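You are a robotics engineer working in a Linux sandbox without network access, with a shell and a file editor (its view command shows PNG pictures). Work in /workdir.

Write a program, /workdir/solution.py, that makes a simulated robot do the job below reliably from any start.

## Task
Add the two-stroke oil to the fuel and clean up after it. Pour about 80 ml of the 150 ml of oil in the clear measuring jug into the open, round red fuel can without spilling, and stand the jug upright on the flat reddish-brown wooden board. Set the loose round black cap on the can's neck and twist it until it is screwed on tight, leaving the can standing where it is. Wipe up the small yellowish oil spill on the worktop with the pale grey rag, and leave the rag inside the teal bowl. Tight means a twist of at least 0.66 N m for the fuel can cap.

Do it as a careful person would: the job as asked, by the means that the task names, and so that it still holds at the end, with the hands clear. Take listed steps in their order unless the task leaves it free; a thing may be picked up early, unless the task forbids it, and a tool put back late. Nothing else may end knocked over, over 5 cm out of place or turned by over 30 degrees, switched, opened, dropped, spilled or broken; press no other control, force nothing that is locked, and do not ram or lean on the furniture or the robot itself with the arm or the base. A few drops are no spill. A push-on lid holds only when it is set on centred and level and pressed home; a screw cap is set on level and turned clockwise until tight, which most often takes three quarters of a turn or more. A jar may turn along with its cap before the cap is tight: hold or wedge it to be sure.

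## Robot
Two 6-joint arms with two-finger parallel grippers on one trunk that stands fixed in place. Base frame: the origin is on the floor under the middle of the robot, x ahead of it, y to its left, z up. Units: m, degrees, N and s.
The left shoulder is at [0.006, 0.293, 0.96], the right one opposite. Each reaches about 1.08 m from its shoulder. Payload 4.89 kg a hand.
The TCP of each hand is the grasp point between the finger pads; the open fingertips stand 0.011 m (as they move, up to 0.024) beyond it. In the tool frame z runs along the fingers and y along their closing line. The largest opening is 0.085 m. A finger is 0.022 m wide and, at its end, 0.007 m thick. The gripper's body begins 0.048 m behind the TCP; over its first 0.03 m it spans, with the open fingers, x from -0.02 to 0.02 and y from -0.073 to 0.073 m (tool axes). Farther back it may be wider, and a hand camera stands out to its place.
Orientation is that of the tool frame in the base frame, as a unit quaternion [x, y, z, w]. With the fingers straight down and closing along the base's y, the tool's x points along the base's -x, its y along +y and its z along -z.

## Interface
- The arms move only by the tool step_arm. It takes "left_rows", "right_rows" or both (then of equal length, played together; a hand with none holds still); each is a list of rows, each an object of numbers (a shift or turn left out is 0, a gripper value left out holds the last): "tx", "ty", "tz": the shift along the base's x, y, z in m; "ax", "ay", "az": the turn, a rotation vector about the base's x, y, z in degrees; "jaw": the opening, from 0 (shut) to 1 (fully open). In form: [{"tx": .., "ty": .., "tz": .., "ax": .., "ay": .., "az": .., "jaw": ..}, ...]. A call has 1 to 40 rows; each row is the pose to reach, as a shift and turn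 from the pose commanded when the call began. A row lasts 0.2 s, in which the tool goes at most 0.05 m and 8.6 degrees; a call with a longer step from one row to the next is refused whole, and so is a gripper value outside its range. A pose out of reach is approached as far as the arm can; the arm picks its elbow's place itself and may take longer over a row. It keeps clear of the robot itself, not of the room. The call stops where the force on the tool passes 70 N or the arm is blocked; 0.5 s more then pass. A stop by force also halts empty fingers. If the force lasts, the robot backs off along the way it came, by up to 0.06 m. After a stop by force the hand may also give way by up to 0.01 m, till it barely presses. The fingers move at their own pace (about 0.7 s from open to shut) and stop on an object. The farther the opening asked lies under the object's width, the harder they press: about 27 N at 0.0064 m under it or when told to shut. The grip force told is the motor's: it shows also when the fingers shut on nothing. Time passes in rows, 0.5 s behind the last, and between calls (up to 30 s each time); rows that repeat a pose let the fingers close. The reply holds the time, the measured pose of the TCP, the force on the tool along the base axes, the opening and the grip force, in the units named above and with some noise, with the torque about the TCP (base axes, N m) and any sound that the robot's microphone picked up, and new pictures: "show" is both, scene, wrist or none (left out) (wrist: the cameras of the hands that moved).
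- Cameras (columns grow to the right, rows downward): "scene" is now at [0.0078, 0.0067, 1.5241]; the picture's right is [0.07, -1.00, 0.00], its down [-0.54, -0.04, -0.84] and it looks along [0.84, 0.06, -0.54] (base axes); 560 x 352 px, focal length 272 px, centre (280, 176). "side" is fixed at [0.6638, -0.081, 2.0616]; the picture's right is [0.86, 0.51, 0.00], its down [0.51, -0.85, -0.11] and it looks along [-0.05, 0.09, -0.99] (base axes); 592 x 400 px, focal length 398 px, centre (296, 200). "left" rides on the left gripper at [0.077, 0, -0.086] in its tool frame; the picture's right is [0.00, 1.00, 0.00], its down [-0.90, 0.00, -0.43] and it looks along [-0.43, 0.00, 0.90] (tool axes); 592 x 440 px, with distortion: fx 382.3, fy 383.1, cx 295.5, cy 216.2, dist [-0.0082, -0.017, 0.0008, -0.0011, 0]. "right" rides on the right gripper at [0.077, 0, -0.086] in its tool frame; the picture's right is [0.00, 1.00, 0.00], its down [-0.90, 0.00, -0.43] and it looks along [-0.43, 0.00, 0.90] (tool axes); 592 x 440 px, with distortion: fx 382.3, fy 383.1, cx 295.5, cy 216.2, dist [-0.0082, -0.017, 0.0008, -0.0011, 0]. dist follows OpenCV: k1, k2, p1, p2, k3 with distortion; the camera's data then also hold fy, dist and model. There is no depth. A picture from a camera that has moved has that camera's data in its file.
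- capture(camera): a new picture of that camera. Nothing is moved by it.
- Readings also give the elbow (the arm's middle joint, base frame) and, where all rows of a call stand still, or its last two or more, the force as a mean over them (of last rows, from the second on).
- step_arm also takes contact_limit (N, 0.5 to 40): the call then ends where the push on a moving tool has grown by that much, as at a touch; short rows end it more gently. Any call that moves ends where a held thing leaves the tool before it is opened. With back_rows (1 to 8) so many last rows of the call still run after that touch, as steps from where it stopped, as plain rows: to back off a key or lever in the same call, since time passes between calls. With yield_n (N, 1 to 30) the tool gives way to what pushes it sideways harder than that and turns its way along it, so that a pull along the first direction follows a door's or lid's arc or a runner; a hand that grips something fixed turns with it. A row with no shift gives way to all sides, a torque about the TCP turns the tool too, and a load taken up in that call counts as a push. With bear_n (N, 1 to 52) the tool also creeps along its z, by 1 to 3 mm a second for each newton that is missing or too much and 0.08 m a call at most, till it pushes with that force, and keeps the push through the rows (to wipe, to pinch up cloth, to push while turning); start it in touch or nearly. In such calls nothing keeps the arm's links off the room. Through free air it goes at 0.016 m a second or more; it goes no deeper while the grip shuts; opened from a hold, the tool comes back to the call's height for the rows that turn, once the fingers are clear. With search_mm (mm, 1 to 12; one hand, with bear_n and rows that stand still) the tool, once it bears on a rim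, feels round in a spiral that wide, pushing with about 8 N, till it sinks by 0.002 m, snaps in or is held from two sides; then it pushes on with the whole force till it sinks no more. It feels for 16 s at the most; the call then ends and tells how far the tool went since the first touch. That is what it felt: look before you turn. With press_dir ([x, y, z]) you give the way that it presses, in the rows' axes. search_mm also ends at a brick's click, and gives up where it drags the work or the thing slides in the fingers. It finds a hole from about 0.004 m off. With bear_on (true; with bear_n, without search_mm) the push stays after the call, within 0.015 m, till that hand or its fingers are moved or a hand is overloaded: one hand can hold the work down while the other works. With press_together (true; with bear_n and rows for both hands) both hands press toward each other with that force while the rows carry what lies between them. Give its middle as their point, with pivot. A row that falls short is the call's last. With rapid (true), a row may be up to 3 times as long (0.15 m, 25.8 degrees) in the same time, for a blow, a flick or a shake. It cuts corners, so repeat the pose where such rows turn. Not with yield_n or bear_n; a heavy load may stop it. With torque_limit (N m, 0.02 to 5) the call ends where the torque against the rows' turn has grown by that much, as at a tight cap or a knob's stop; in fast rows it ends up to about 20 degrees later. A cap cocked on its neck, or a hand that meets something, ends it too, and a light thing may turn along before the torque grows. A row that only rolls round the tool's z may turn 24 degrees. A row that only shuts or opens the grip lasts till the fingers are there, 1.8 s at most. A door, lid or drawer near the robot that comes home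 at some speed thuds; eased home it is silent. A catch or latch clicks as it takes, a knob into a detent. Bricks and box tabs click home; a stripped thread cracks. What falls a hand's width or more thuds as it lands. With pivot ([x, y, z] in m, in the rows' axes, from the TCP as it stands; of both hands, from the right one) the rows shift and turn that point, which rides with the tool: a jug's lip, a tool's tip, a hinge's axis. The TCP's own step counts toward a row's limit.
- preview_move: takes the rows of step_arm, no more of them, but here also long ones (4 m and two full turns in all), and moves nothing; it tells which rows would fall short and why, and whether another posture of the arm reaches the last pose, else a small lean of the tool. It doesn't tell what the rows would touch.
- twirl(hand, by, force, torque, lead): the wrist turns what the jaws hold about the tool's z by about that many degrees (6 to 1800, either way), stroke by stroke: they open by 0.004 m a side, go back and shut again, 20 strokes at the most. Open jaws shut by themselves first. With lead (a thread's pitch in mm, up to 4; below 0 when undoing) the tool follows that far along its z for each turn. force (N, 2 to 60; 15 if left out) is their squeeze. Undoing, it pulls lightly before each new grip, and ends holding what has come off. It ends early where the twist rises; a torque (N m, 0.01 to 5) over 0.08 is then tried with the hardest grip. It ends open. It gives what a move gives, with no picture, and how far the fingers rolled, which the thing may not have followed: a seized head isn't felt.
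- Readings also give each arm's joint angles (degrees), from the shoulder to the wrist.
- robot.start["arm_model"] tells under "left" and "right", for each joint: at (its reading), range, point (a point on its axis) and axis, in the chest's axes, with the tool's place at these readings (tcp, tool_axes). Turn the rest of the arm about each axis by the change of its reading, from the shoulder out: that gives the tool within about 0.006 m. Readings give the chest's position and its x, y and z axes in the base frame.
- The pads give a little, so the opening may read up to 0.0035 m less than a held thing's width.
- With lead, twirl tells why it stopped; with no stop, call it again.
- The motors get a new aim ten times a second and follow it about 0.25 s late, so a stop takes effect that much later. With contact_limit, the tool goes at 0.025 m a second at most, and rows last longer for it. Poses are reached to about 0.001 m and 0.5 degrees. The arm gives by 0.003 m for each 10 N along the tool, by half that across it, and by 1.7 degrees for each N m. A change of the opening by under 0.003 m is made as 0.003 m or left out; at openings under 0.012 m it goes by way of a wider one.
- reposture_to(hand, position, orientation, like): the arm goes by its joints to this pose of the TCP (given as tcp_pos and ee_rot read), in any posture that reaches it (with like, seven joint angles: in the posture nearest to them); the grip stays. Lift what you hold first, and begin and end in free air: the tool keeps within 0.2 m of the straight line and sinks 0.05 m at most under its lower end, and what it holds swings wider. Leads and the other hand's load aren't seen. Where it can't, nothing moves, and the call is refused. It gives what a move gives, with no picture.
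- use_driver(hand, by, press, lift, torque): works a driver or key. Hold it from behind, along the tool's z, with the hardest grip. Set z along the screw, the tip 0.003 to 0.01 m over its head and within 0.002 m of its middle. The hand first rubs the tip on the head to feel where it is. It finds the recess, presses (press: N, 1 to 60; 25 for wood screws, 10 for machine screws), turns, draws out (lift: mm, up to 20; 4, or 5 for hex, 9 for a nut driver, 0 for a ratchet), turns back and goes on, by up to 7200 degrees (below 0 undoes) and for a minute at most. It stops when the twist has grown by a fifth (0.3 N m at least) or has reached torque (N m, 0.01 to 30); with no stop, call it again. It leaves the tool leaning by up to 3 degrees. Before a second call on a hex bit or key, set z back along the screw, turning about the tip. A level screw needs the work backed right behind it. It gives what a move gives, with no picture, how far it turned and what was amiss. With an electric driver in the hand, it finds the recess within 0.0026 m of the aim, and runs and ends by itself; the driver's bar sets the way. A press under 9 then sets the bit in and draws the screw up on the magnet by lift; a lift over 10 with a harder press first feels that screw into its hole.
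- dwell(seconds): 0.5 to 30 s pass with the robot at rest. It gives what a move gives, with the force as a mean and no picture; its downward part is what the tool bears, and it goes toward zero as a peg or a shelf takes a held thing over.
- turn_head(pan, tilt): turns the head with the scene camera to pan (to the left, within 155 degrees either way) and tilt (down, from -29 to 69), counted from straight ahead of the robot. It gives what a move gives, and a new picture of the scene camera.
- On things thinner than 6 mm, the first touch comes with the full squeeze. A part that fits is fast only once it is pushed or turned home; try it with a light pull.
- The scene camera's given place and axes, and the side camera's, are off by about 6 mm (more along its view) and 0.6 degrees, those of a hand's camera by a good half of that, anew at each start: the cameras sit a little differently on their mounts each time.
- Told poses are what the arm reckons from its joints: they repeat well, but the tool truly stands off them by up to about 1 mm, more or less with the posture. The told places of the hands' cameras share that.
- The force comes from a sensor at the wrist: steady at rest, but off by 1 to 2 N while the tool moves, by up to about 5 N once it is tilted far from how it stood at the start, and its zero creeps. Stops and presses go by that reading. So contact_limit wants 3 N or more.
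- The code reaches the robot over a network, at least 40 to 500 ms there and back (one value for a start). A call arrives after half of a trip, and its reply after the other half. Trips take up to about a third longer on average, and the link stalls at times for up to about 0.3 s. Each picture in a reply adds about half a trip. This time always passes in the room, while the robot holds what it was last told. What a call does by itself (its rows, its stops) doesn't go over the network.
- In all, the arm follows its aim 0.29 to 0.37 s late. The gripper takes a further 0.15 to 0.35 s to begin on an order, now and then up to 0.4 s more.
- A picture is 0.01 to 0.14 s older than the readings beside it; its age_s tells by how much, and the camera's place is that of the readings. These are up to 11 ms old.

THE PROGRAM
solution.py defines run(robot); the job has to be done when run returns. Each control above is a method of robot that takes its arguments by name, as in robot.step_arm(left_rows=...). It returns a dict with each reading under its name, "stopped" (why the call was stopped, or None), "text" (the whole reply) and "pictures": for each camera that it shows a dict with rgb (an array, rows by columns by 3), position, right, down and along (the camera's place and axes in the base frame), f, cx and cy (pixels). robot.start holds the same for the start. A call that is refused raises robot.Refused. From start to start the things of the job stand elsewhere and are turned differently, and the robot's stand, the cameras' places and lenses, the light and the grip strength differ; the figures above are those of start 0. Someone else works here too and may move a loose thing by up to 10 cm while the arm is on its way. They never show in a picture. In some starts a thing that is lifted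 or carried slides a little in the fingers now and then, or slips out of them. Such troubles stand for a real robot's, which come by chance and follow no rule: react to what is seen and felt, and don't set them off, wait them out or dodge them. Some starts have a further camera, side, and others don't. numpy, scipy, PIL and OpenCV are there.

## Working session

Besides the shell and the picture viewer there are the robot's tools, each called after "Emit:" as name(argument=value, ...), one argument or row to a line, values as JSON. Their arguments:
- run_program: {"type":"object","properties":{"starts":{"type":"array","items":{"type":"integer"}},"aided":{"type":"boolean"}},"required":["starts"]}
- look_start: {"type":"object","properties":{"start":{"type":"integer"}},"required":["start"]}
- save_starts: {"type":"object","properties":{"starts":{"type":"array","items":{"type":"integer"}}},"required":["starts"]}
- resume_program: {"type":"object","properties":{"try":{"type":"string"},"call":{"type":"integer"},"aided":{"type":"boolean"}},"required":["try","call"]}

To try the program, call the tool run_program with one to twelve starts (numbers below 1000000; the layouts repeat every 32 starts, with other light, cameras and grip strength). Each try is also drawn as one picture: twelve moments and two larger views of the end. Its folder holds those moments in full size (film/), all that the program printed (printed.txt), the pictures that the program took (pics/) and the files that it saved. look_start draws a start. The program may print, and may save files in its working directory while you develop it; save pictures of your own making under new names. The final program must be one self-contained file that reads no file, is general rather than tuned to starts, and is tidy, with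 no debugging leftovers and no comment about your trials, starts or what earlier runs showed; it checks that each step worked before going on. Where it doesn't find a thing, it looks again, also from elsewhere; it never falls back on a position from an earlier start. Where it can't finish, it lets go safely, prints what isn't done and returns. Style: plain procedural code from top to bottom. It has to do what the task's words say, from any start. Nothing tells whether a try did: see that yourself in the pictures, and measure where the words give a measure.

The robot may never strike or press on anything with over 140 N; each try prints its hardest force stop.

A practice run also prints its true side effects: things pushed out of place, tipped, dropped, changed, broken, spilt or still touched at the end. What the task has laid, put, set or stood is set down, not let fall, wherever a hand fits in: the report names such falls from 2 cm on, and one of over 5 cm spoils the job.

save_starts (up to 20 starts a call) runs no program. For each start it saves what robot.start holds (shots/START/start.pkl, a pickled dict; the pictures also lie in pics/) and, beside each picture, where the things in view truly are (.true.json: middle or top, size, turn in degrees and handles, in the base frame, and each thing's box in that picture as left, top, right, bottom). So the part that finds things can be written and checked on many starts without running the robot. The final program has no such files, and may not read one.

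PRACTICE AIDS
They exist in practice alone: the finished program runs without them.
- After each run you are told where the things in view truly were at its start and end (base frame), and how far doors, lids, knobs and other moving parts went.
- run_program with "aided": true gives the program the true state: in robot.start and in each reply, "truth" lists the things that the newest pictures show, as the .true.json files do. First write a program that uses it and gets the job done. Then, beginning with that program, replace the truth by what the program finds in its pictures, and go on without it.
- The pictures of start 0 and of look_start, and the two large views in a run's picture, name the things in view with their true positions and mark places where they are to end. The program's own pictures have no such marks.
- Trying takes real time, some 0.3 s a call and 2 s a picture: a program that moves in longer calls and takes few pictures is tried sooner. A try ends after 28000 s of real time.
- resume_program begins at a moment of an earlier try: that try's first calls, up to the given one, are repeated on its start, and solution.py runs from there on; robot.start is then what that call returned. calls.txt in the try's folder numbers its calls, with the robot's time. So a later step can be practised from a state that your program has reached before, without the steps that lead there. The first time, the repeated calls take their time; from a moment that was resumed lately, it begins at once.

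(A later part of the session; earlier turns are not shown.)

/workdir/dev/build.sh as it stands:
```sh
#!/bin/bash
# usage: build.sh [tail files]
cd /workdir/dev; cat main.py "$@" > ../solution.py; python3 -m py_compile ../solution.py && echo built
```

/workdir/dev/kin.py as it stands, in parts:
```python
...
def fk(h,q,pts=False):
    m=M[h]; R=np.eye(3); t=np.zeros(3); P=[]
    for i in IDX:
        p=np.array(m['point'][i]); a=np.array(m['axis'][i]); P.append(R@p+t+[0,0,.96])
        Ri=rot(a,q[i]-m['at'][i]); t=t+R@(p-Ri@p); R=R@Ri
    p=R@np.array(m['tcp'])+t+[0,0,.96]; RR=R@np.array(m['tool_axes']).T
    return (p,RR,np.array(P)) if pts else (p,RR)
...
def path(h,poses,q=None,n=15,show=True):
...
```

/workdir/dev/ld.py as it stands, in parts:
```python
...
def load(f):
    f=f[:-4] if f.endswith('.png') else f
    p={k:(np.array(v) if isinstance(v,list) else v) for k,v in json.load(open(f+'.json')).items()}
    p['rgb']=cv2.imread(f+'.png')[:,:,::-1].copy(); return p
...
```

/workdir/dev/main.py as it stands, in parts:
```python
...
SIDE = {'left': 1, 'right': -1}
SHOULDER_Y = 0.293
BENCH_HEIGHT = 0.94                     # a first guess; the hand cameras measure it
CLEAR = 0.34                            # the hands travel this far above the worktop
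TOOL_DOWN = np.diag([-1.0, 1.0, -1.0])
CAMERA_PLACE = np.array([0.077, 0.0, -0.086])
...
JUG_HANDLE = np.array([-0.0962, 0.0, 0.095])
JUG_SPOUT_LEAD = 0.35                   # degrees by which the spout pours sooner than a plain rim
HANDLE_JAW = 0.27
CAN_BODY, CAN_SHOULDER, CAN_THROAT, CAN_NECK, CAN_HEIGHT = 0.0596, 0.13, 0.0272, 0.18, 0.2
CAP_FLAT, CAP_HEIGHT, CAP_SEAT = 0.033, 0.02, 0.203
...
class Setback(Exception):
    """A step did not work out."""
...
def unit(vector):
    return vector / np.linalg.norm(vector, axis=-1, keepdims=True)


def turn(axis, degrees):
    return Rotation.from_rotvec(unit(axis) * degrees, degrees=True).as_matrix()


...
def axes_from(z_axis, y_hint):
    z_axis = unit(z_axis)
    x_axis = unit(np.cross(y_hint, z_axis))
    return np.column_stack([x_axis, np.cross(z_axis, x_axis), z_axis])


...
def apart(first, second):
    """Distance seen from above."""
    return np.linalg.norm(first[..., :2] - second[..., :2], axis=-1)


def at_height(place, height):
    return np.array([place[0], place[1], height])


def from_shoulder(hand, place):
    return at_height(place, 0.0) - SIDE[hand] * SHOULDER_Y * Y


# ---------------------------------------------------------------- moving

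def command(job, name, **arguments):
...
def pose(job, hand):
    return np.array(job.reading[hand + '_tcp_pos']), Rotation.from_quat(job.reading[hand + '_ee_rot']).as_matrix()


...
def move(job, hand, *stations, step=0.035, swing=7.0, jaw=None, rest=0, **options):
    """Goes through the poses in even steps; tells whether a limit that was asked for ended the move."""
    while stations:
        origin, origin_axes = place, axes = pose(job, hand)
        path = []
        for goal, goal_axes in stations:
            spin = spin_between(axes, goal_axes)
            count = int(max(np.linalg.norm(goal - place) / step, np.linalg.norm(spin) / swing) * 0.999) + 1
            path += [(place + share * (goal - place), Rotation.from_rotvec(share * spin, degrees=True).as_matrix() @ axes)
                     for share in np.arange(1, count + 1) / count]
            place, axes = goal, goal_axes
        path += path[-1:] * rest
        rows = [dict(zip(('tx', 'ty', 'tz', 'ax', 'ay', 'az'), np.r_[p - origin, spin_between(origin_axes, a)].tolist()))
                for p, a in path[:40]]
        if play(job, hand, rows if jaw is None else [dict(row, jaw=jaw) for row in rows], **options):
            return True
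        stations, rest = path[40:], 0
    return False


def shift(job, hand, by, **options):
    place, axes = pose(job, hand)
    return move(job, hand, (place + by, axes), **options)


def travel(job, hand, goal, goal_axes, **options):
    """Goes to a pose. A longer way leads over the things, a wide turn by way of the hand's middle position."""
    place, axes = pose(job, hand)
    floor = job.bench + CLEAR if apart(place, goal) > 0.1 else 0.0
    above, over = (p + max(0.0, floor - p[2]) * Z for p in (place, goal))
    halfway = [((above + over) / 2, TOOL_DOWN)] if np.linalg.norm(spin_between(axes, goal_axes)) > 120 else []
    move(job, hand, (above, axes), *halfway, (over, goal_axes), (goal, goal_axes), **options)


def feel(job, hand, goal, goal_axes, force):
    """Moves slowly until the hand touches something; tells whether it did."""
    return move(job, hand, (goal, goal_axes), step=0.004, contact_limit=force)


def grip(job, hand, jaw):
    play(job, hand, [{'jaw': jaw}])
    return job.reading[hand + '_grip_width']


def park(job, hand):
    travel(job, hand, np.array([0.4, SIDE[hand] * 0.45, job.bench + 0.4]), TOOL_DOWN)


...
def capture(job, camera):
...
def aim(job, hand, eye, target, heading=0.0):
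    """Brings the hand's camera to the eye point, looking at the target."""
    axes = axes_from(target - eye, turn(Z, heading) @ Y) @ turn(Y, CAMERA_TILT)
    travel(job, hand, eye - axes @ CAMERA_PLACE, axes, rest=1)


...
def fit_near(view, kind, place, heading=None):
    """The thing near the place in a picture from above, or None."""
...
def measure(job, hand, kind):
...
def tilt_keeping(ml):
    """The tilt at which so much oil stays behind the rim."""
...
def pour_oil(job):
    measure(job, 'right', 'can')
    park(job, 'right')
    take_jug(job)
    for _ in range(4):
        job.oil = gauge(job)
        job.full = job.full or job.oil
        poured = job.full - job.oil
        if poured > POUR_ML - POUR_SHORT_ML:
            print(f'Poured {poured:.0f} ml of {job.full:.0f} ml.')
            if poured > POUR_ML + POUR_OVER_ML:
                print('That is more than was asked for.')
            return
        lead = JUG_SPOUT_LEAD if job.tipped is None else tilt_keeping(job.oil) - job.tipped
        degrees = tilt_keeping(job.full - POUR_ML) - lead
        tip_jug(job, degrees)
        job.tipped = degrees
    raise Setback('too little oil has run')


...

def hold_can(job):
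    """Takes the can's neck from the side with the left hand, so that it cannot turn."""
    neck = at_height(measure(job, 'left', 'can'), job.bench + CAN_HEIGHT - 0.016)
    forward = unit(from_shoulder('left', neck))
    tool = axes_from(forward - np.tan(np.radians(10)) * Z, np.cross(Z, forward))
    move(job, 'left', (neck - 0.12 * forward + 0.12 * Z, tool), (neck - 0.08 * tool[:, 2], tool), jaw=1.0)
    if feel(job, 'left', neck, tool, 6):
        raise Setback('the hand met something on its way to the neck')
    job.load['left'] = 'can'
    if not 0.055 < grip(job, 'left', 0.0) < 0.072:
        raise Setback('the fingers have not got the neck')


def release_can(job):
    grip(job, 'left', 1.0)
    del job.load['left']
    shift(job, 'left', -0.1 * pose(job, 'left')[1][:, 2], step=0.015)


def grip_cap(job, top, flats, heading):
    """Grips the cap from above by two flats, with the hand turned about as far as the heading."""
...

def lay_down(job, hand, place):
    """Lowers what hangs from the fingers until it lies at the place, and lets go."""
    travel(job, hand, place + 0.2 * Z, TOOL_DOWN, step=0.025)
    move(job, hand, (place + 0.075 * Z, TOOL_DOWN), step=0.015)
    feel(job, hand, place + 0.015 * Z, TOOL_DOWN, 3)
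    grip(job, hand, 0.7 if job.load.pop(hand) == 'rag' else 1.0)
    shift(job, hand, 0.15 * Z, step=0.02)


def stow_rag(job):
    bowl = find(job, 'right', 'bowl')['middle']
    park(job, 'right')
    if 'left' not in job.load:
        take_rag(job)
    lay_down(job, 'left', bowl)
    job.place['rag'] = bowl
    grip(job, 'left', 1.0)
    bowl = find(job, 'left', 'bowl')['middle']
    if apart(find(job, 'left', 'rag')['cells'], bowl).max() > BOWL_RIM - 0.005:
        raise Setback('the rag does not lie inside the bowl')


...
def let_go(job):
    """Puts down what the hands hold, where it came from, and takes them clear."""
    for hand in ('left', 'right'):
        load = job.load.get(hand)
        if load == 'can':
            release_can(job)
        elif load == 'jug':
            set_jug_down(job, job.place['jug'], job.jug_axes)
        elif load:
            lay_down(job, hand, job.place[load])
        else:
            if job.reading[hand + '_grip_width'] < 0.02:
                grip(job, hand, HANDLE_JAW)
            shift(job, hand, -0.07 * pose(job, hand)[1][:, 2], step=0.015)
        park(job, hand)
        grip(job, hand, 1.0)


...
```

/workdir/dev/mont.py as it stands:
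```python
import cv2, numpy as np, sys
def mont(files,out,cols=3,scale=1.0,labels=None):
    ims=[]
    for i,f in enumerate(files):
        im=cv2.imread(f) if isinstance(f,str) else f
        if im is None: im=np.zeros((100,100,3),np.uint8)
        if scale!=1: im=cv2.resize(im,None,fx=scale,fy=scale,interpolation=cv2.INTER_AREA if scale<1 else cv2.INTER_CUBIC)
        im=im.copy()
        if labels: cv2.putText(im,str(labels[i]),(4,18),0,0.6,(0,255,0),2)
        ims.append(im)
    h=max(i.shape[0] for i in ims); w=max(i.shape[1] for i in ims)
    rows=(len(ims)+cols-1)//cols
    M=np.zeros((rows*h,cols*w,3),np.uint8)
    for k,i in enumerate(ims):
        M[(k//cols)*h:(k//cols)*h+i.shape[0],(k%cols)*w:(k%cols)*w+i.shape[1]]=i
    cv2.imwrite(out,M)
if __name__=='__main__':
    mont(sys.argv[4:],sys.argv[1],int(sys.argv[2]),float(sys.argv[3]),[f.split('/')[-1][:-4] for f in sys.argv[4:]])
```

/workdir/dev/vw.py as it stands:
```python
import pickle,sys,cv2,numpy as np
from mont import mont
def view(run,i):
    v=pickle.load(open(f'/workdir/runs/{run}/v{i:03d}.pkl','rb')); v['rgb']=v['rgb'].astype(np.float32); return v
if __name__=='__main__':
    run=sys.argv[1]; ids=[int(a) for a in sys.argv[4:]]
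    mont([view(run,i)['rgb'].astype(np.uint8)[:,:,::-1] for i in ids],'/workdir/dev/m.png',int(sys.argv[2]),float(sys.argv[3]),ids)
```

```bash
cd /workdir/dev; python3 - <<'E'
s=open('main.py').read()
def rep(a,b,n=1):
    global s
    assert s.count(a)>=1,a
    s=s.replace(a,b) if n==0 else s.replace(a,b,n)
rep("SHOULDER_Y = 0.293\n","SHOULDER_Y = 0.293\nARM_ROOT = np.array([0.06, 0.42, 0.96])  # of the left arm, on its first axis\nARM_REACH, ARM_OFFSET, WRIST_OFFSET, WRIST_TO_TCP = 0.8, 0.133, 0.1, 0.242\n")
rep("""# ---------------------------------------------------------------- moving
""",'''def within_reach(hand, place, axes):
    """The place, drawn in toward the arm's root if the hand cannot get there with these axes."""
    for _ in range(4):
        wrist = place - WRIST_TO_TCP * axes[:, 2] - ARM_ROOT * [1, SIDE[hand], 1]
        outward = unit(at_height(wrist, 0.0))
        forward, upward = WRIST_OFFSET * unit(np.array([axes[:, 2] @ outward, axes[2, 2]]))
        radius = np.sqrt(max(0.0, (wrist @ outward) ** 2 - ARM_OFFSET ** 2))
        place = place - max(0.0, np.hypot(radius + upward, wrist[2] - forward) - ARM_REACH) * outward
    return place


# ---------------------------------------------------------------- moving
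''')
rep("\n\n\n\ndef within_reach","\n\n\ndef within_reach") if "\n\n\n\ndef within_reach" in s else None
rep("""            return True
        stations, rest""","""            return True
        if 'bear_n' not in options and np.linalg.norm(pose(job, hand)[0] - path[:40][-1][0]) > 0.015:
            raise Setback(f'the {hand} hand cannot reach there')
        stations, rest""")
rep("""    move(job, hand, (above, axes), *halfway, (over, goal_axes), (goal, goal_axes), **options)
""","""    way = [(within_reach(hand, p, a), a) for p, a in [(above, axes), *halfway, (over, goal_axes)]]
    move(job, hand, *way, (goal, goal_axes), **options)
""")
rep("travel(job, hand, eye - axes @ CAMERA_PLACE, axes, rest=1)","travel(job, hand, within_reach(hand, eye - axes @ CAMERA_PLACE, axes), axes, rest=1)")
rep("JUG_SPOUT_LEAD = 0.35                    # degrees by which the spout pours sooner than a plain rim\n","") if "JUG_SPOUT_LEAD = 0.35                    #" in s else None
import re
s=re.sub(r"JUG_SPOUT_LEAD = .*\n","",s)
rep("lead = JUG_SPOUT_LEAD if job.tipped is None else tilt_keeping(job.oil) - job.tipped","lead = 0.0 if job.tipped is None else tilt_keeping(job.oil) - job.tipped")
old=s[s.index("def hold_can"):s.index("def release_can")]
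rep(old,'''def hold_can(job):
    """Takes the can just under its neck with the left hand, so that it cannot turn, while the right camera watches."""
    can = measure(job, 'right', 'can')[:3]
    forward = unit(from_shoulder('left', can))
    tool = axes_from(forward - np.tan(np.radians(5)) * Z, np.cross(Z, forward))
    neck = at_height(can, job.bench + CAN_NECK - 0.004) - 0.002 * forward
    move(job, 'left', (neck - 0.16 * forward + 0.1 * Z, tool), (neck - 0.09 * tool[:, 2], tool), jaw=1.0)
    again = fit_near(capture(job, 'right'), 'can', can)
    if again is None or apart(again, can) > 0.003:
        raise Setback('the can has been moved')
    if feel(job, 'left', neck, tool, 6):
        raise Setback('the hand met something on its way to the neck')
    job.load['left'] = 'can'
    if not 0.062 < grip(job, 'left', 0.0) < 0.082:
        raise Setback('the fingers have not got the can')
    held = fit_near(capture(job, 'right'), 'can', can)
    job.place['can'] = can if held is None else held


''')
rep("""    park(job, 'right')
    hold_can(job)
    covered = 'cap' in job.place and apart(job.place['cap'], job.place['can']) < 0.03
    seat = at_height(job.place['can'] if covered else measure(job, 'right', 'can'), job.bench + CAP_SEAT)
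""","""    hold_can(job)
    seat = at_height(job.place['can'], job.bench + CAP_SEAT)
""")
rep("""        park(job, 'right')
        hold_can(job)
""","""        hold_can(job)
""")
old=s[s.index("def lay_down"):s.index("def stow_rag")]
rep(old,'''def lay_down(job, hand, place):
    """Lowers the rag or the cap until it lies at the place, and lets go. The hand leans out to reach far with the rag."""
    rag = job.load[hand] == 'rag'
    tool = turn(-Y, 15 if rag else 0) @ TOOL_DOWN
    travel(job, hand, within_reach(hand, place + 0.22 * Z, tool), tool, step=0.025)
    move(job, hand, (place + 0.075 * Z, tool), step=0.015)
    feel(job, hand, place + 0.015 * Z, tool, 3)
    grip(job, hand, 0.7 if rag else 1.0)
    del job.load[hand]
    move(job, hand, (within_reach(hand, place + 0.2 * Z, tool), tool), step=0.02)


''')
rep("""            shift(job, hand, -0.07 * pose(job, hand)[1][:, 2], step=0.015)
""","""            place, tool = pose(job, hand)
            move(job, hand, (within_reach(hand, place - 0.07 * tool[:, 2], tool), tool), step=0.015)
""")
open('main.py','w').write(s)
E
sed -n 12,40p main.py; python3 - <<'E'
import sys; sys.path.insert(0,'/workdir/dev')
from main import *
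import kin
np.set_printoptions(precision=3,suppress=True)
rng=np.random.default_rng(0); worst=[]
for h in ('left','right'):
  for k in range(40):
    ax=turn(Z,rng.uniform(-130,130))@turn(Y,rng.uniform(-30,30))@TOOL_DOWN
    p=np.array([rng.uniform(.8,.95),SIDE[h]*rng.uniform(-.3,.4),rng.uniform(1.1,1.35)]); w=within_reach(h,p,ax)
    q=kin.path(h,[('a',[.5,SIDE[h]*.2,1.25],TOOL_DOWN),('b',w,ax)],show=False,n=6)
    pp,RR=kin.fk(h,q); worst.append((round(np.linalg.norm(pp-w),3),round(q[3]),round(np.linalg.norm(p-w),2)))
print(sorted(worst,key=lambda t:t[1])[:8],max(worst))
print(within_reach('left',np.array([.8,.04,1.16]),turn(-Y,15)@TOOL_DOWN))
E
```

```text
from scipy.spatial.transform import Rotation

X, Y, Z = np.eye(3)
SIDE = {'left': 1, 'right': -1}
SHOULDER_Y = 0.293
ARM_ROOT = np.array([0.06, 0.42, 0.96])  # of the left arm, on its first axis
ARM_REACH, ARM_OFFSET, WRIST_OFFSET, WRIST_TO_TCP = 0.8, 0.133, 0.1, 0.242
BENCH_HEIGHT = 0.94                     # a first guess; the hand cameras measure it
CLEAR = 0.34                            # the hands travel this far above the worktop
TOOL_DOWN = np.diag([-1.0, 1.0, -1.0])
CAMERA_PLACE = np.array([0.077, 0.0, -0.086])
CAMERA_TILT = 25.5

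POUR_ML, POUR_SHORT_ML, POUR_OVER_ML = 80.0, 7.0, 15.0
CAP_TIGHT, CAP_AIM = 0.72, 0.88         # N m: the least twist accepted, and the twist aimed at
TRIES = 5

# Shapes of the things. The jug's own axes: x toward the spout, z up, origin under its floor.
JUG_RIM, JUG_HEIGHT, JUG_SPOUT = 0.06, 0.145, 0.0117
JUG_BORE, JUG_FLARE, JUG_FLOOR = 0.0471, 0.077, 0.0052
JUG_ML_PER_M, JUG_DRY_LEVEL = 7900.0, 0.0069
JUG_LIP = np.array([JUG_RIM + JUG_SPOUT, 0.0, JUG_HEIGHT])
JUG_HANDLE = np.array([-0.0962, 0.0, 0.095])
HANDLE_JAW = 0.27
CAN_BODY, CAN_SHOULDER, CAN_THROAT, CAN_NECK, CAN_HEIGHT = 0.0596, 0.13, 0.0272, 0.18, 0.2
CAP_FLAT, CAP_HEIGHT, CAP_SEAT = 0.033, 0.02, 0.203
BOARD_HEIGHT, BOWL_RIM = 0.019, 0.125

# For each thing: the height at which it shows, its sides, by how much they may differ, the finest
[(np.float64(0.0), 18, np.float64(0.22)), (np.float64(0.0), 19, np.float64(0.2)), (np.float64(0.0), 19, np.float64(0.04)), (np.float64(0.0), 19, np.float64(0.3)), (np.float64(0.0), 20, np.float64(0.02)), (np.float64(0.0), 20, np.float64(0.22)), (np.float64(0.0), 21, np.float64(0.26)), (np.float64(0.0), 21, np.float64(0.18))] (np.float64(0.0), 44, np.float64(0.0))
[0.8  0.04 1.16]
```

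```bash
cd /workdir/dev; ./build.sh log_tail.py; cat > lg.sh <<'E'
#!/bin/bash
# usage: lg.sh RUN  -> compact digest
for d in /workdir/runs/$1*; do echo "== $(basename $d)"; grep -h "RAISED\|text\|gauge\|tip_jug\|grip \|take_rag\|oil_left\|can_in_place\|calibrate" $d/log.txt | sed 's/calibrate \(left\|right\).*bench/bench/; s/^ *\([0-9]*\)\.[0-9] /\1 /' | cut -c1-130 | tr '\n' ';'; echo; grep -h twist $d/log.txt | awk '{printf "%s@%s ", $3, $9}'; echo; done
E
chmod +x lg.sh
```

```text
built
```

Emit:
run_program(
  starts=[1,6,11,12,13,14],
  aided=true,
)

```text
start 1: the program ran to its end; ended at 555 s after 225 calls; force stops 0; side effects: none; picture: runs/021_start1/film.png
truly, at the start (base frame, m): measuring jug middle [0.54, 0.055, 1.012], turned -90.0 degrees; fuel can middle [0.57, -0.15, 1.04], turned -90.0 degrees; cedar plaque middle [0.77, -0.21, 0.949], turned -90.0 degrees; shop rag middle [0.747, 0.353, 0.944], its own corners [[0.68, 0.423, 0.941], [0.679, 0.416, 0.942], [0.679, 0.412, 0.944], [0.688, 0.417, 0.946]], 29% lying open; water pan top [0.8, 0.09, 0.944], turned -90.0 degrees
truly, at the end (base frame, m): measuring jug middle [0.761, -0.218, 1.031], turned -77.0 degrees; fuel can middle [0.572, -0.152, 1.04], turned -91.0 degrees; cedar plaque middle [0.77, -0.21, 0.949], turned -90.0 degrees; shop rag middle [0.854, 0.078, 0.969], its own corners [[0.899, 0.141, 0.97], [0.816, 0.096, 0.947], [0.8, 0.122, 0.945], [0.802, 0.13, 0.946]], 18% lying open; water pan top [0.8, 0.09, 0.944], turned -90.0 degrees; fuel can cap middle [0.572, -0.152, 1.151], turned 100.0 degrees
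truly, parts that move: drill chuck wheel turns from 0 (shut) to 360 (open) degrees: -0 at the start, -0 to -0 on the way, -0 at the end; drill trigger slides from 0 (shut) to 8 (open) mm: -0 at the start, -0 to -0 on the way, -0 at the end; pack release latch turns from 0 (shut) to 25 (open) degrees: -0 at the start, -0 to -0 on the way, -0 at the end
Poured 81 ml of 148 ml.
Tightened the cap to 0.94 N m.
Setback: the rag does not lie inside the bowl.
Setback: the left hand cannot reach there.
Setback: the left hand cannot reach there.
Setback: the left hand cannot reach there.
Setback: the left hand cannot reach there.
Not done: leaving the rag in the bowl; taking the hands clear.

start 6: the program ran to its end; ended at 578 s after 235 calls; force stops 0; side effects: none; picture: runs/021_start6/film.png
truly, at the start (base frame, m): measuring jug middle [0.54, 0.105, 1.012], turned -90.0 degrees; fuel can middle [0.57, -0.1, 1.04], turned -90.0 degrees; cedar plaque middle [0.77, -0.16, 0.949], turned -90.0 degrees; shop rag middle [0.747, 0.403, 0.944], its own corners [[0.68, 0.473, 0.941], [0.679, 0.466, 0.942], [0.679, 0.462, 0.944], [0.688, 0.467, 0.946]], 29% lying open; water pan top [0.8, 0.14, 0.944], turned -90.0 degrees
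truly, at the end (base frame, m): measuring jug middle [0.769, -0.172, 1.031], turned -74.0 degrees; fuel can middle [0.571, -0.101, 1.04], turned -90.0 degrees; cedar plaque middle [0.77, -0.16, 0.949], turned -90.0 degrees; shop rag middle [0.853, 0.144, 0.968], its own corners [[0.905, 0.169, 1.021], [0.814, 0.142, 0.962], [0.777, 0.182, 0.945], [0.777, 0.179, 0.947]], 16% lying open; water pan top [0.804, 0.13, 0.944], turned -90.0 degrees; fuel can cap middle [0.571, -0.101, 1.151], turned 101.0 degrees
truly, parts that move: drill chuck wheel turns from 0 (shut) to 360 (open) degrees: -0 at the start, -0 to -0 on the way, -0 at the end; drill trigger slides from 0 (shut) to 8 (open) mm: -0 at the start, -0 to -0 on the way, -0 at the end; pack release latch turns from 0 (shut) to 25 (open) degrees: -0 at the start, -0 to -0 on the way, -0 at the end
Poured 76 ml of 150 ml.
Tightened the cap to 0.90 N m.
Setback: the rag does not lie inside the bowl.
Setback: the left hand cannot reach there.
Setback: the left hand cannot reach there.
Setback: the left hand cannot reach there.
Setback: the left hand cannot reach there.
Not done: leaving the rag in the bowl; taking the hands clear.

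start 11: the program ran to its end; ended at 356 s after 150 calls; force stops 0; side effects: none; picture: runs/021_start11/film.png
truly, at the start (base frame, m): measuring jug middle [0.54, 0.055, 1.012], turned -90.0 degrees; fuel can middle [0.57, -0.15, 1.04], turned -90.0 degrees; cedar plaque middle [0.77, -0.21, 0.949], turned -90.0 degrees; shop rag middle [0.747, 0.353, 0.944], its own corners [[0.68, 0.423, 0.941], [0.679, 0.416, 0.942], [0.679, 0.412, 0.944], [0.688, 0.417, 0.946]], 29% lying open; water pan top [0.8, 0.09, 0.944], turned -90.0 degrees
truly, at the end (base frame, m): measuring jug middle [0.765, -0.22, 1.031], turned -75.0 degrees; fuel can middle [0.573, -0.154, 1.04], turned -90.0 degrees; cedar plaque middle [0.77, -0.21, 0.949], turned -90.0 degrees; shop rag middle [0.824, 0.087, 0.961], its own corners [[0.888, 0.112, 0.945], [0.782, 0.095, 0.946], [0.771, 0.143, 0.945], [0.757, 0.145, 0.945]], 23% lying open; water pan top [0.8, 0.09, 0.944], turned -90.0 degrees; fuel can cap middle [0.573, -0.154, 1.151], turned 102.0 degrees
truly, parts that move: drill chuck wheel turns from 0 (shut) to 360 (open) degrees: -0 at the start, -0 to -0 on the way, -0 at the end; drill trigger slides from 0 (shut) to 8 (open) mm: -0 at the start, -0 to -0 on the way, -0 at the end; pack release latch turns from 0 (shut) to 25 (open) degrees: -0 at the start, -0 to -0 on the way, -0 at the end
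Poured 78 ml of 147 ml.
Tightened the cap to 0.89 N m.
All done.

start 12: the program ran to its end; ended at 577 s after 236 calls; force stops 0; side effects: none; picture: runs/021_start12/film.png
truly, at the start (base frame, m): measuring jug middle [0.54, 0.105, 1.012], turned -90.0 degrees; fuel can middle [0.57, -0.1, 1.04], turned -90.0 degrees; cedar plaque middle [0.77, -0.16, 0.949], turned -90.0 degrees; shop rag middle [0.747, 0.403, 0.944], its own corners [[0.68, 0.473, 0.941], [0.679, 0.466, 0.942], [0.679, 0.462, 0.944], [0.688, 0.467, 0.946]], 29% lying open; water pan top [0.8, 0.14, 0.944], turned -90.0 degrees
truly, at the end (base frame, m): measuring jug middle [0.755, -0.175, 1.031], turned -72.0 degrees; fuel can middle [0.571, -0.101, 1.04], turned -90.0 degrees; cedar plaque middle [0.77, -0.16, 0.949], turned -90.0 degrees; shop rag middle [0.863, 0.131, 0.968], its own corners [[0.9, 0.207, 0.978], [0.845, 0.177, 0.945], [0.859, 0.18, 0.945], [0.833, 0.194, 0.945]], 21% lying open; water pan top [0.807, 0.138, 0.944], turned -89.0 degrees; fuel can cap middle [0.571, -0.101, 1.151], turned 102.0 degrees
truly, parts that move: drill chuck wheel turns from 0 (shut) to 360 (open) degrees: -0 at the start, -0 to -0 on the way, -0 at the end; drill trigger slides from 0 (shut) to 8 (open) mm: -0 at the start, -0 to -0 on the way, -0 at the end; pack release latch turns from 0 (shut) to 25 (open) degrees: -0 at the start, -0 to -0 on the way, -0 at the end
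Poured 82 ml of 149 ml.
Tightened the cap to 0.89 N m.
Setback: the rag does not lie inside the bowl.
Setback: the left hand cannot reach there.
Setback: the left hand cannot reach there.
Setback: the left hand cannot reach there.
Setback: the left hand cannot reach there.
Not done: leaving the rag in the bowl; taking the hands clear.

start 13: the program ran to its end; ended at 587 s after 225 calls; force stops 0; side effects: none; picture: runs/021_start13/film.png
truly, at the start (base frame, m): measuring jug middle [0.54, 0.055, 1.012], turned -90.0 degrees; fuel can middle [0.57, -0.15, 1.04], turned -90.0 degrees; cedar plaque middle [0.77, -0.21, 0.949], turned -90.0 degrees; shop rag middle [0.747, 0.353, 0.944], its own corners [[0.68, 0.423, 0.941], [0.679, 0.416, 0.942], [0.679, 0.412, 0.944], [0.688, 0.417, 0.946]], 29% lying open; water pan top [0.8, 0.09, 0.944], turned -90.0 degrees
truly, at the end (base frame, m): measuring jug middle [0.765, -0.221, 1.031], turned -75.0 degrees; fuel can middle [0.571, -0.152, 1.04], turned -93.0 degrees; cedar plaque middle [0.77, -0.21, 0.949], turned -90.0 degrees; shop rag middle [0.861, 0.078, 0.972], its own corners [[0.924, 0.033, 1.016], [0.835, 0.09, 0.954], [0.84, 0.086, 0.959], [0.814, 0.152, 0.945]], 19% lying open; water pan top [0.803, 0.09, 0.944], turned -90.0 degrees; fuel can cap middle [0.571, -0.152, 1.151], turned 99.0 degrees
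truly, parts that move: drill chuck wheel turns from 0 (shut) to 360 (open) degrees: -0 at the start, -0 to -0 on the way, -0 at the end; drill trigger slides from 0 (shut) to 8 (open) mm: -0 at the start, -0 to -0 on the way, -0 at the end; pack release latch turns from 0 (shut) to 25 (open) degrees: -0 at the start, -0 to -0 on the way, -0 at the end
Poured 80 ml of 150 ml.
Tightened the cap to 0.93 N m.
Setback: the rag does not lie inside the bowl.
Setback: the left hand cannot reach there.
Setback: the left hand cannot reach there.
Setback: the left hand cannot reach there.
Setback: the left hand cannot reach there.
Not done: leaving the rag in the bowl; taking the hands clear.

start 14: the program ran to its end; ended at 391 s after 153 calls; force stops 0; side effects: none; picture: runs/021_start14/film.png
truly, at the start (base frame, m): measuring jug middle [0.54, 0.055, 1.012], turned -90.0 degrees; fuel can middle [0.57, -0.15, 1.04], turned -90.0 degrees; cedar plaque middle [0.77, -0.21, 0.949], turned -90.0 degrees; shop rag middle [0.747, 0.353, 0.944], its own corners [[0.68, 0.423, 0.941], [0.679, 0.416, 0.942], [0.679, 0.412, 0.944], [0.688, 0.417, 0.946]], 29% lying open; water pan top [0.8, 0.09, 0.944], turned -90.0 degrees
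truly, at the end (base frame, m): measuring jug middle [0.766, -0.222, 1.031], turned -75.0 degrees; fuel can middle [0.572, -0.15, 1.04], turned -90.0 degrees; cedar plaque middle [0.77, -0.21, 0.949], turned -90.0 degrees; shop rag middle [0.826, 0.083, 0.962], its own corners [[0.903, 0.13, 0.967], [0.802, 0.079, 0.945], [0.739, 0.101, 0.945], [0.765, 0.146, 0.945]], 24% lying open; water pan top [0.8, 0.09, 0.944], turned -90.0 degrees; fuel can cap middle [0.572, -0.15, 1.151], turned 99.0 degrees
truly, parts that move: drill chuck wheel turns from 0 (shut) to 360 (open) degrees: -0 at the start, -0 to -0 on the way, -0 at the end; drill trigger slides from 0 (shut) to 8 (open) mm: -0 at the start, -0 to -0 on the way, -0 at the end; pack release latch turns from 0 (shut) to 25 (open) degrees: -0 at the start, -0 to -0 on the way, -0 at the end
Poured 78 ml of 149 ml.
Tightened the cap to 0.94 N m.
All done.
```

```bash
cd /workdir/dev; ./lg.sh 021
```

```text
== 021_start1
31 bench 0.9391;59 bench 0.9394;77 grip right 0.0099 F 40.2;81 gauge 147.8 ml, pitch 25.3;92 can_in_place True v19;117 tip_jug 77.28;131 gauge 67.2 ml, pitch 26.7;187 grip left 0.0729 F 38.9;205 grip right 0.0655 F 39.8;234 grip right 0.0655 F 40.1;305 take_rag 0.0069;330 oil_left None v35;361 stow_rag RAISED Setback('the rag does not lie inside the bowl');400   text left hand out of reach, approached as far as the arm can: row 7 (row 7: joint 3 at its end (1 is at the shoulder); shor;400 take_rag RAISED Setback('the left hand cannot reach there');400 stow_rag RAISED Setback('the left hand cannot reach there');450   text left hand out of reach, approached as far as the arm can: row 6 (row 6: joint 3 at its end (1 is at the shoulder); shor;450 take_rag RAISED Setback('the left hand cannot reach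 there');450 stow_rag RAISED Setback('the left hand cannot reach there');501   text left hand out of reach, approached as far as the arm can: row 4 (row 4: joint 3 at its end (1 is at the shoulder); shor;501 take_rag RAISED Setback('the left hand cannot reach there');501 stow_rag RAISED Setback('the left hand cannot reach there');541   text left hand out of reach, approached as far as the arm can: row 13 (row 13: joint 3 at its end (1 is at the shoulder); sh;541 take_rag RAISED Setback('the left hand cannot reach there');541 stow_rag RAISED Setback('the left hand cannot reach there');
0.06@80.3 0.05@40.0 0.06@0.3 -0.24@-38.4 0.23@-38.6 0.44@-39.6 0.51@-40.9 0.58@-42.5 0.62@-43.8 0.69@-45.2 0.75@-46.4 0.78@-47.9 0.87@-49.3 0.94@-50.7 
== 021_start11
30 bench 0.9407;56 bench 0.9397;74 grip right 0.0095 F 39.7;78 gauge 147.0 ml, pitch 25.0;88 can_in_place True v19;114 tip_jug 77.35;127 gauge 69.3 ml, pitch 20.4;182 grip left 0.0717 F 38.2;199 grip right 0.0655 F 39.8;226 grip right 0.0655 F 39.3;297 take_rag 0.0059;321 oil_left None v36;
0.07@80.6 0.07@40.6 0.08@0.2 -0.21@-37.8 0.18@-38.5 0.45@-39.6 0.54@-41.0 0.60@-42.5 0.67@-43.8 0.73@-45.1 0.79@-46.7 0.83@-47.8 0.86@-49.2 
== 021_start12
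31 bench 0.9385;60 bench 0.9393;78 grip right 0.0096 F 41.9;83 gauge 149.0 ml, pitch 24.9;93 can_in_place True v20;119 tip_jug 77.19;132 gauge 66.8 ml, pitch 15.7;189 grip left 0.0739 F 39.5;207 grip right 0.0655 F 41.3;236 grip right 0.0655 F 41.7;307 take_rag 0.0064;332 oil_left None v37;363 stow_rag RAISED Setback('the rag does not lie inside the bowl');402   text left hand out of reach, approached as far as the arm can: row 8 (row 8: joint 3 at its end (1 is at the shoulder); shor;402 take_rag RAISED Setback('the left hand cannot reach there');402 stow_rag RAISED Setback('the left hand cannot reach there');452   text left hand out of reach, approached as far as the arm can: row 7 (row 7: joint 3 at its end (1 is at the shoulder); shor;452 take_rag RAISED Setback('the left hand cannot reach there');452 stow_rag RAISED Setback('the left hand cannot reach there');503   text left hand out of reach, approached as far as the arm can: row 6 (row 6: joint 3 at its end (1 is at the shoulder); shor;503 take_rag RAISED Setback('the left hand cannot reach there');503 stow_rag RAISED Setback('the left hand cannot reach there');554   text left hand out of reach, approached as far as the arm can: row 4 (row 4: joint 3 at its end (1 is at the shoulder); shor;554 take_rag RAISED Setback('the left hand cannot reach there');554 stow_rag RAISED Setback('the left hand cannot reach there');
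0.05@80.3 0.07@40.4 0.07@0.5 -0.15@-37.4 0.38@-37.7 0.40@-39.2 0.50@-40.3 0.58@-41.9 0.64@-43.4 0.70@-44.6 0.77@-46.1 0.84@-47.6 0.90@-49.0 
== 021_start13
35 bench 0.9397;68 bench 0.9397;87 grip right 0.0100 F 28.7;92 gauge 150.1 ml, pitch 25.1;103 can_in_place True v20;129 tip_jug 77.10;139 gauge 70.5 ml, pitch 25.5;199 grip left 0.0760 F 28.2;217 grip right 0.0657 F 29.1;247 grip right 0.0657 F 29.1;324 take_rag 0.0068;350 oil_left None v35;383 stow_rag RAISED Setback('the rag does not lie inside the bowl');424   text left hand out of reach, approached as far as the arm can: row 7 (row 7: joint 3 at its end (1 is at the shoulder); shor;424 take_rag RAISED Setback('the left hand cannot reach there');424 stow_rag RAISED Setback('the left hand cannot reach there');477   text left hand out of reach, approached as far as the arm can: row 6 (row 6: joint 3 at its end (1 is at the shoulder); shor;477 take_rag RAISED Setback('the left hand cannot reach there');477 stow_rag RAISED Setback('the left hand cannot reach there');531   text left hand out of reach, approached as far as the arm can: row 3 (row 3: joint 3 at its end (1 is at the shoulder); shor;531 take_rag RAISED Setback('the left hand cannot reach there');531 stow_rag RAISED Setback('the left hand cannot reach there');573   text left hand out of reach, approached as far as the arm can: row 13 (row 13: joint 3 at its end (1 is at the shoulder); sh;573 take_rag RAISED Setback('the left hand cannot reach there');573 stow_rag RAISED Setback('the left hand cannot reach there');
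0.09@79.8 0.07@39.8 0.07@-0.3 -0.24@-37.8 0.33@-38.3 0.40@-39.6 0.48@-41.0 0.55@-42.5 0.62@-44.0 0.54@-45.6 0.71@-46.8 0.77@-48.0 0.84@-49.5 0.90@-50.9 0.95@-52.3 
== 021_start14
34 bench 0.9416;64 bench 0.9395;83 grip right 0.0100 F 32.9;91 gauge 148.7 ml, pitch 25.1;102 can_in_place True v20;129 tip_jug 77.21;143 gauge 71.0 ml, pitch 18.2;201 grip left 0.0724 F 30.8;220 grip right 0.0656 F 32.2;251 grip right 0.0656 F 32.4;327 take_rag 0.0064;352 oil_left None v36;
0.06@80.2 0.04@40.2 0.06@0.3 -0.05@-37.6 0.39@-38.3 0.40@-39.6 0.50@-40.9 0.58@-42.5 0.62@-43.7 0.69@-45.2 0.75@-46.7 0.82@-47.9 0.89@-49.4 0.91@-50.7 0.97@-52.0 
== 021_start6
32 bench 0.9399;61 bench 0.9395;79 grip right 0.0096 F 24.5;84 gauge 149.8 ml, pitch 24.9;95 can_in_place True v20;120 tip_jug 77.12;134 gauge 73.6 ml, pitch 23.1;189 grip left 0.0764 F 23.9;207 grip right 0.0655 F 24.8;236 grip right 0.0655 F 24.6;307 take_rag 0.0079;332 oil_left None v36;363 stow_rag RAISED Setback('the rag does not lie inside the bowl');402   text left hand out of reach, approached as far as the arm can: row 9 (row 9: joint 3 at its end (1 is at the shoulder); shor;402 take_rag RAISED Setback('the left hand cannot reach there');402 stow_rag RAISED Setback('the left hand cannot reach there');453   text left hand out of reach, approached as far as the arm can: row 6 (row 6: joint 3 at its end (1 is at the shoulder); shor;453 take_rag RAISED Setback('the left hand cannot reach there');453 stow_rag RAISED Setback('the left hand cannot reach there');503   text left hand out of reach, approached as far as the arm can: row 5 (row 5: joint 3 at its end (1 is at the shoulder); shor;503 take_rag RAISED Setback('the left hand cannot reach there');503 stow_rag RAISED Setback('the left hand cannot reach there');555   text left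 hand out of reach, approached as far as the arm can: row 7 (row 7: joint 3 at its end (1 is at the shoulder); shor;555 take_rag RAISED Setback('the left hand cannot reach there');555 stow_rag RAISED Setback('the left hand cannot reach there');
0.06@80.3 0.07@40.5 0.07@0.5 -0.13@-37.3 0.37@-37.6 0.45@-39.0 0.49@-40.3 0.52@-41.9 0.61@-43.2 0.67@-44.7 0.75@-45.8 0.80@-47.2 0.84@-48.7 0.90@-49.9 
```

```bash
cd /workdir/dev; for s in 1 13; do grep -A7 "wipe_spill ok" ../runs/021_start$s/log.txt | cut -c1-170; done; python3 - <<'E'
from vw import *
import re
ims=[];lab=[]
for s in (1,6,11,12,13,14):
    L=open(f'../runs/021_start{s}/log.txt').read(); L=L[L.index('wipe_spill ok'):]
    i=int(re.search(r'sight left rag v(\d+)',L).group(1)); ims.append(view(f'021_start{s}',i)['rgb'].astype(np.uint8)[:,:,::-1]); lab.append(s)
mont(ims,'m.png',3,0.9,lab)
E
```

```text
 330.6 wipe_spill ok
 335.4 sight right bowl v36 [0.8165 0.0851 0.9394] -> (array([0.8048, 0.0934, 0.9394]), np.float64(-0.82))
 351.3   stop stopped in row 10 (left hand): the force on the tool changed by as much as  [('left', array([0.8045, 0.0937, 0.9857]))]
 360.0 sight left bowl v37 [0.8048 0.0934 0.9394] -> (array([0.805 , 0.09  , 0.9394]), np.float64(-0.85))
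 361.8 sight left rag v38 [0.8048 0.0934 0.9394] -> (array([0.8396, 0.09  , 0.9394]), np.float64(0.27))
 361.8 stow_rag RAISED Setback('the rag does not lie inside the bowl')
 372.9 let_go ok
 377.2 sight right bowl v39 [0.805  0.09   0.9394] -> (array([0.8042, 0.0936, 0.9394]), np.float64(-0.84))
 350.3 wipe_spill ok
 355.5 sight right bowl v36 [0.8231 0.0935 0.9397] -> (array([0.807 , 0.091 , 0.9397]), np.float64(-0.81))
 372.5   stop stopped in row 12 (left hand): the force on the tool changed by as much as  [('left', array([0.8069, 0.091 , 0.9804]))]
 381.2 sight left bowl v37 [0.807  0.091  0.9397] -> (array([0.8045, 0.0875, 0.9397]), np.float64(-0.82))
 383.4 sight left rag v38 [0.807  0.091  0.9397] -> (array([0.8389, 0.078 , 0.9397]), np.float64(0.23))
 383.4 stow_rag RAISED Setback('the rag does not lie inside the bowl')
 395.6 let_go ok
 400.1 sight right bowl v39 [0.8045 0.0875 0.9397] -> (array([0.8056, 0.0908, 0.9397]), np.float64(-0.82))
```

View /workdir/dev/m.png

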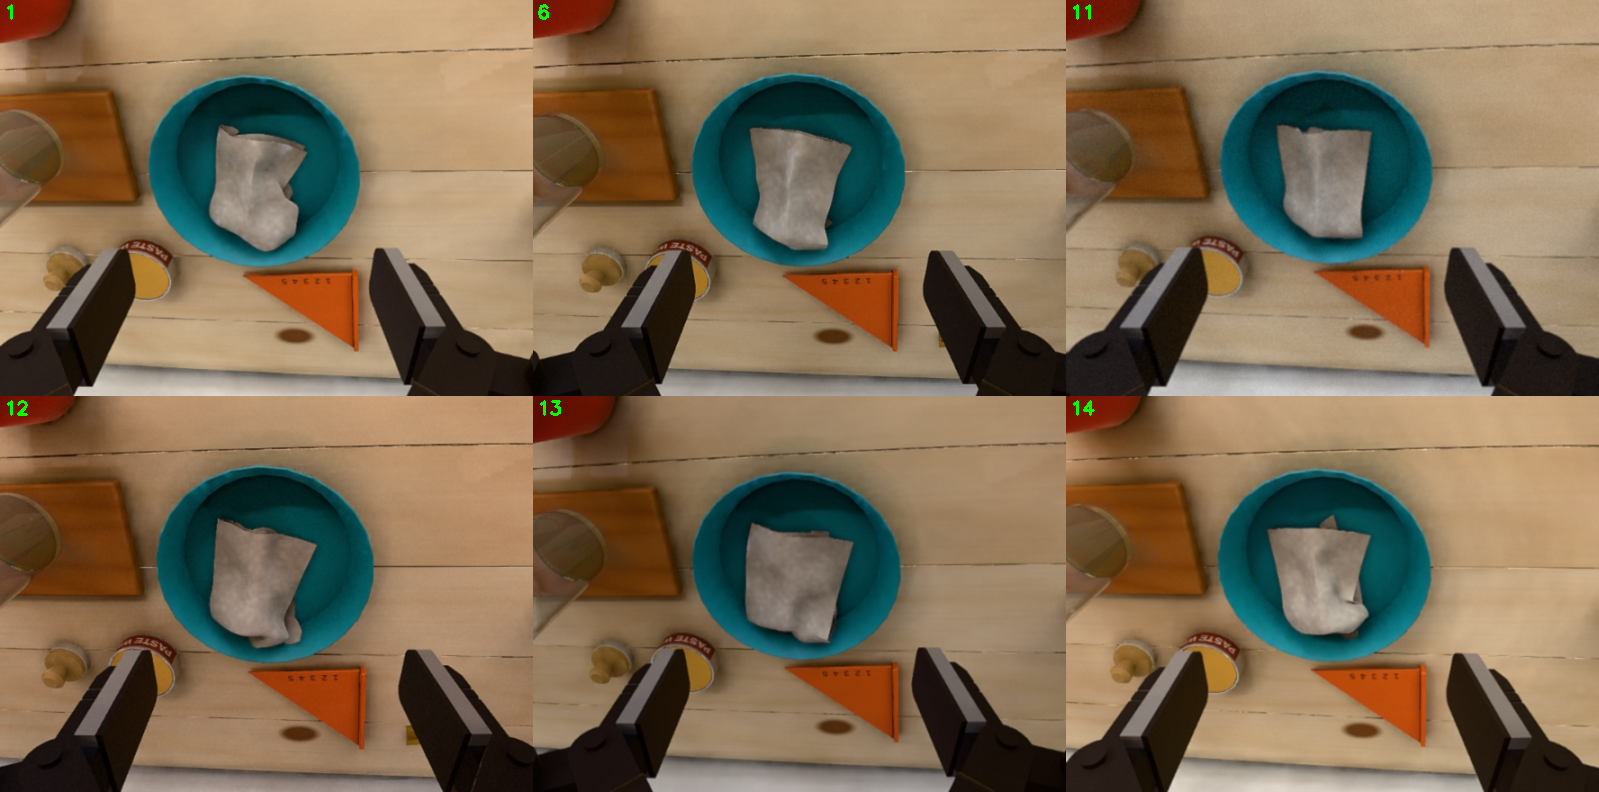

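```bash
cd /workdir/dev; python3 - <<'E'
from vw import *
import re
ims=[];lab=[]
for s in (1,11,12):
    L=open(f'../runs/021_start{s}/log.txt').read()
    for key,pat in (('set_jug_down ok',r'fit jug v(\d+)'),('gauge',r'can_in_place \w+ v(\d+)'),('take_rag',r'oil_left \w+ v(\d+)')):
        i=int(re.search(pat,L[L.index(key):]).group(1)); ims.append(view(f'021_start{s}',i)['rgb'].astype(np.uint8)[:,:,::-1]); lab.append(s)
mont(ims,'m.png',3,0.8,lab)
E
grep -h -A1 "set_jug_down ok" ../runs/021*/log.txt | grep fit | cut -c1-150
```

```text
 169.8 fit jug v24 [ 0.7565 -0.2026  0.9567  1.7923  0.001   0.0043  0.0148] met [0.96 1.  ] ([0.761, -0.218, 1.031], -77.0, 0)
 165.4 fit jug v24 [ 0.7616 -0.2068  0.9586  1.8282  0.0018 -0.0007  0.0151] met [0.99 1.  ] ([0.765, -0.22, 1.031], -75.0, 0)
 170.5 fit jug v25 [ 0.7509 -0.1608  0.9569  1.8926  0.0021 -0.0012  0.0143] met [0.98 1.  ] ([0.755, -0.175, 1.031], -72.0, 0)
 180.7 fit jug v24 [ 0.761  -0.2075  0.9578  1.833   0.0018  0.0012  0.0152] met [0.97 1.  ] ([0.765, -0.221, 1.031], -75.0, 0)
 183.7 fit jug v25 [ 0.762  -0.2082  0.9599  1.8378  0.0026  0.0011  0.0154] met [0.96 1.  ] ([0.766, -0.222, 1.031], -75.0, 0)
 172.2 fit jug v25 [ 0.7646 -0.1578  0.9582  1.8622  0.0029 -0.0009  0.0156] met [0.95 1.  ] ([0.769, -0.172, 1.031], -74.0, 0)
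```

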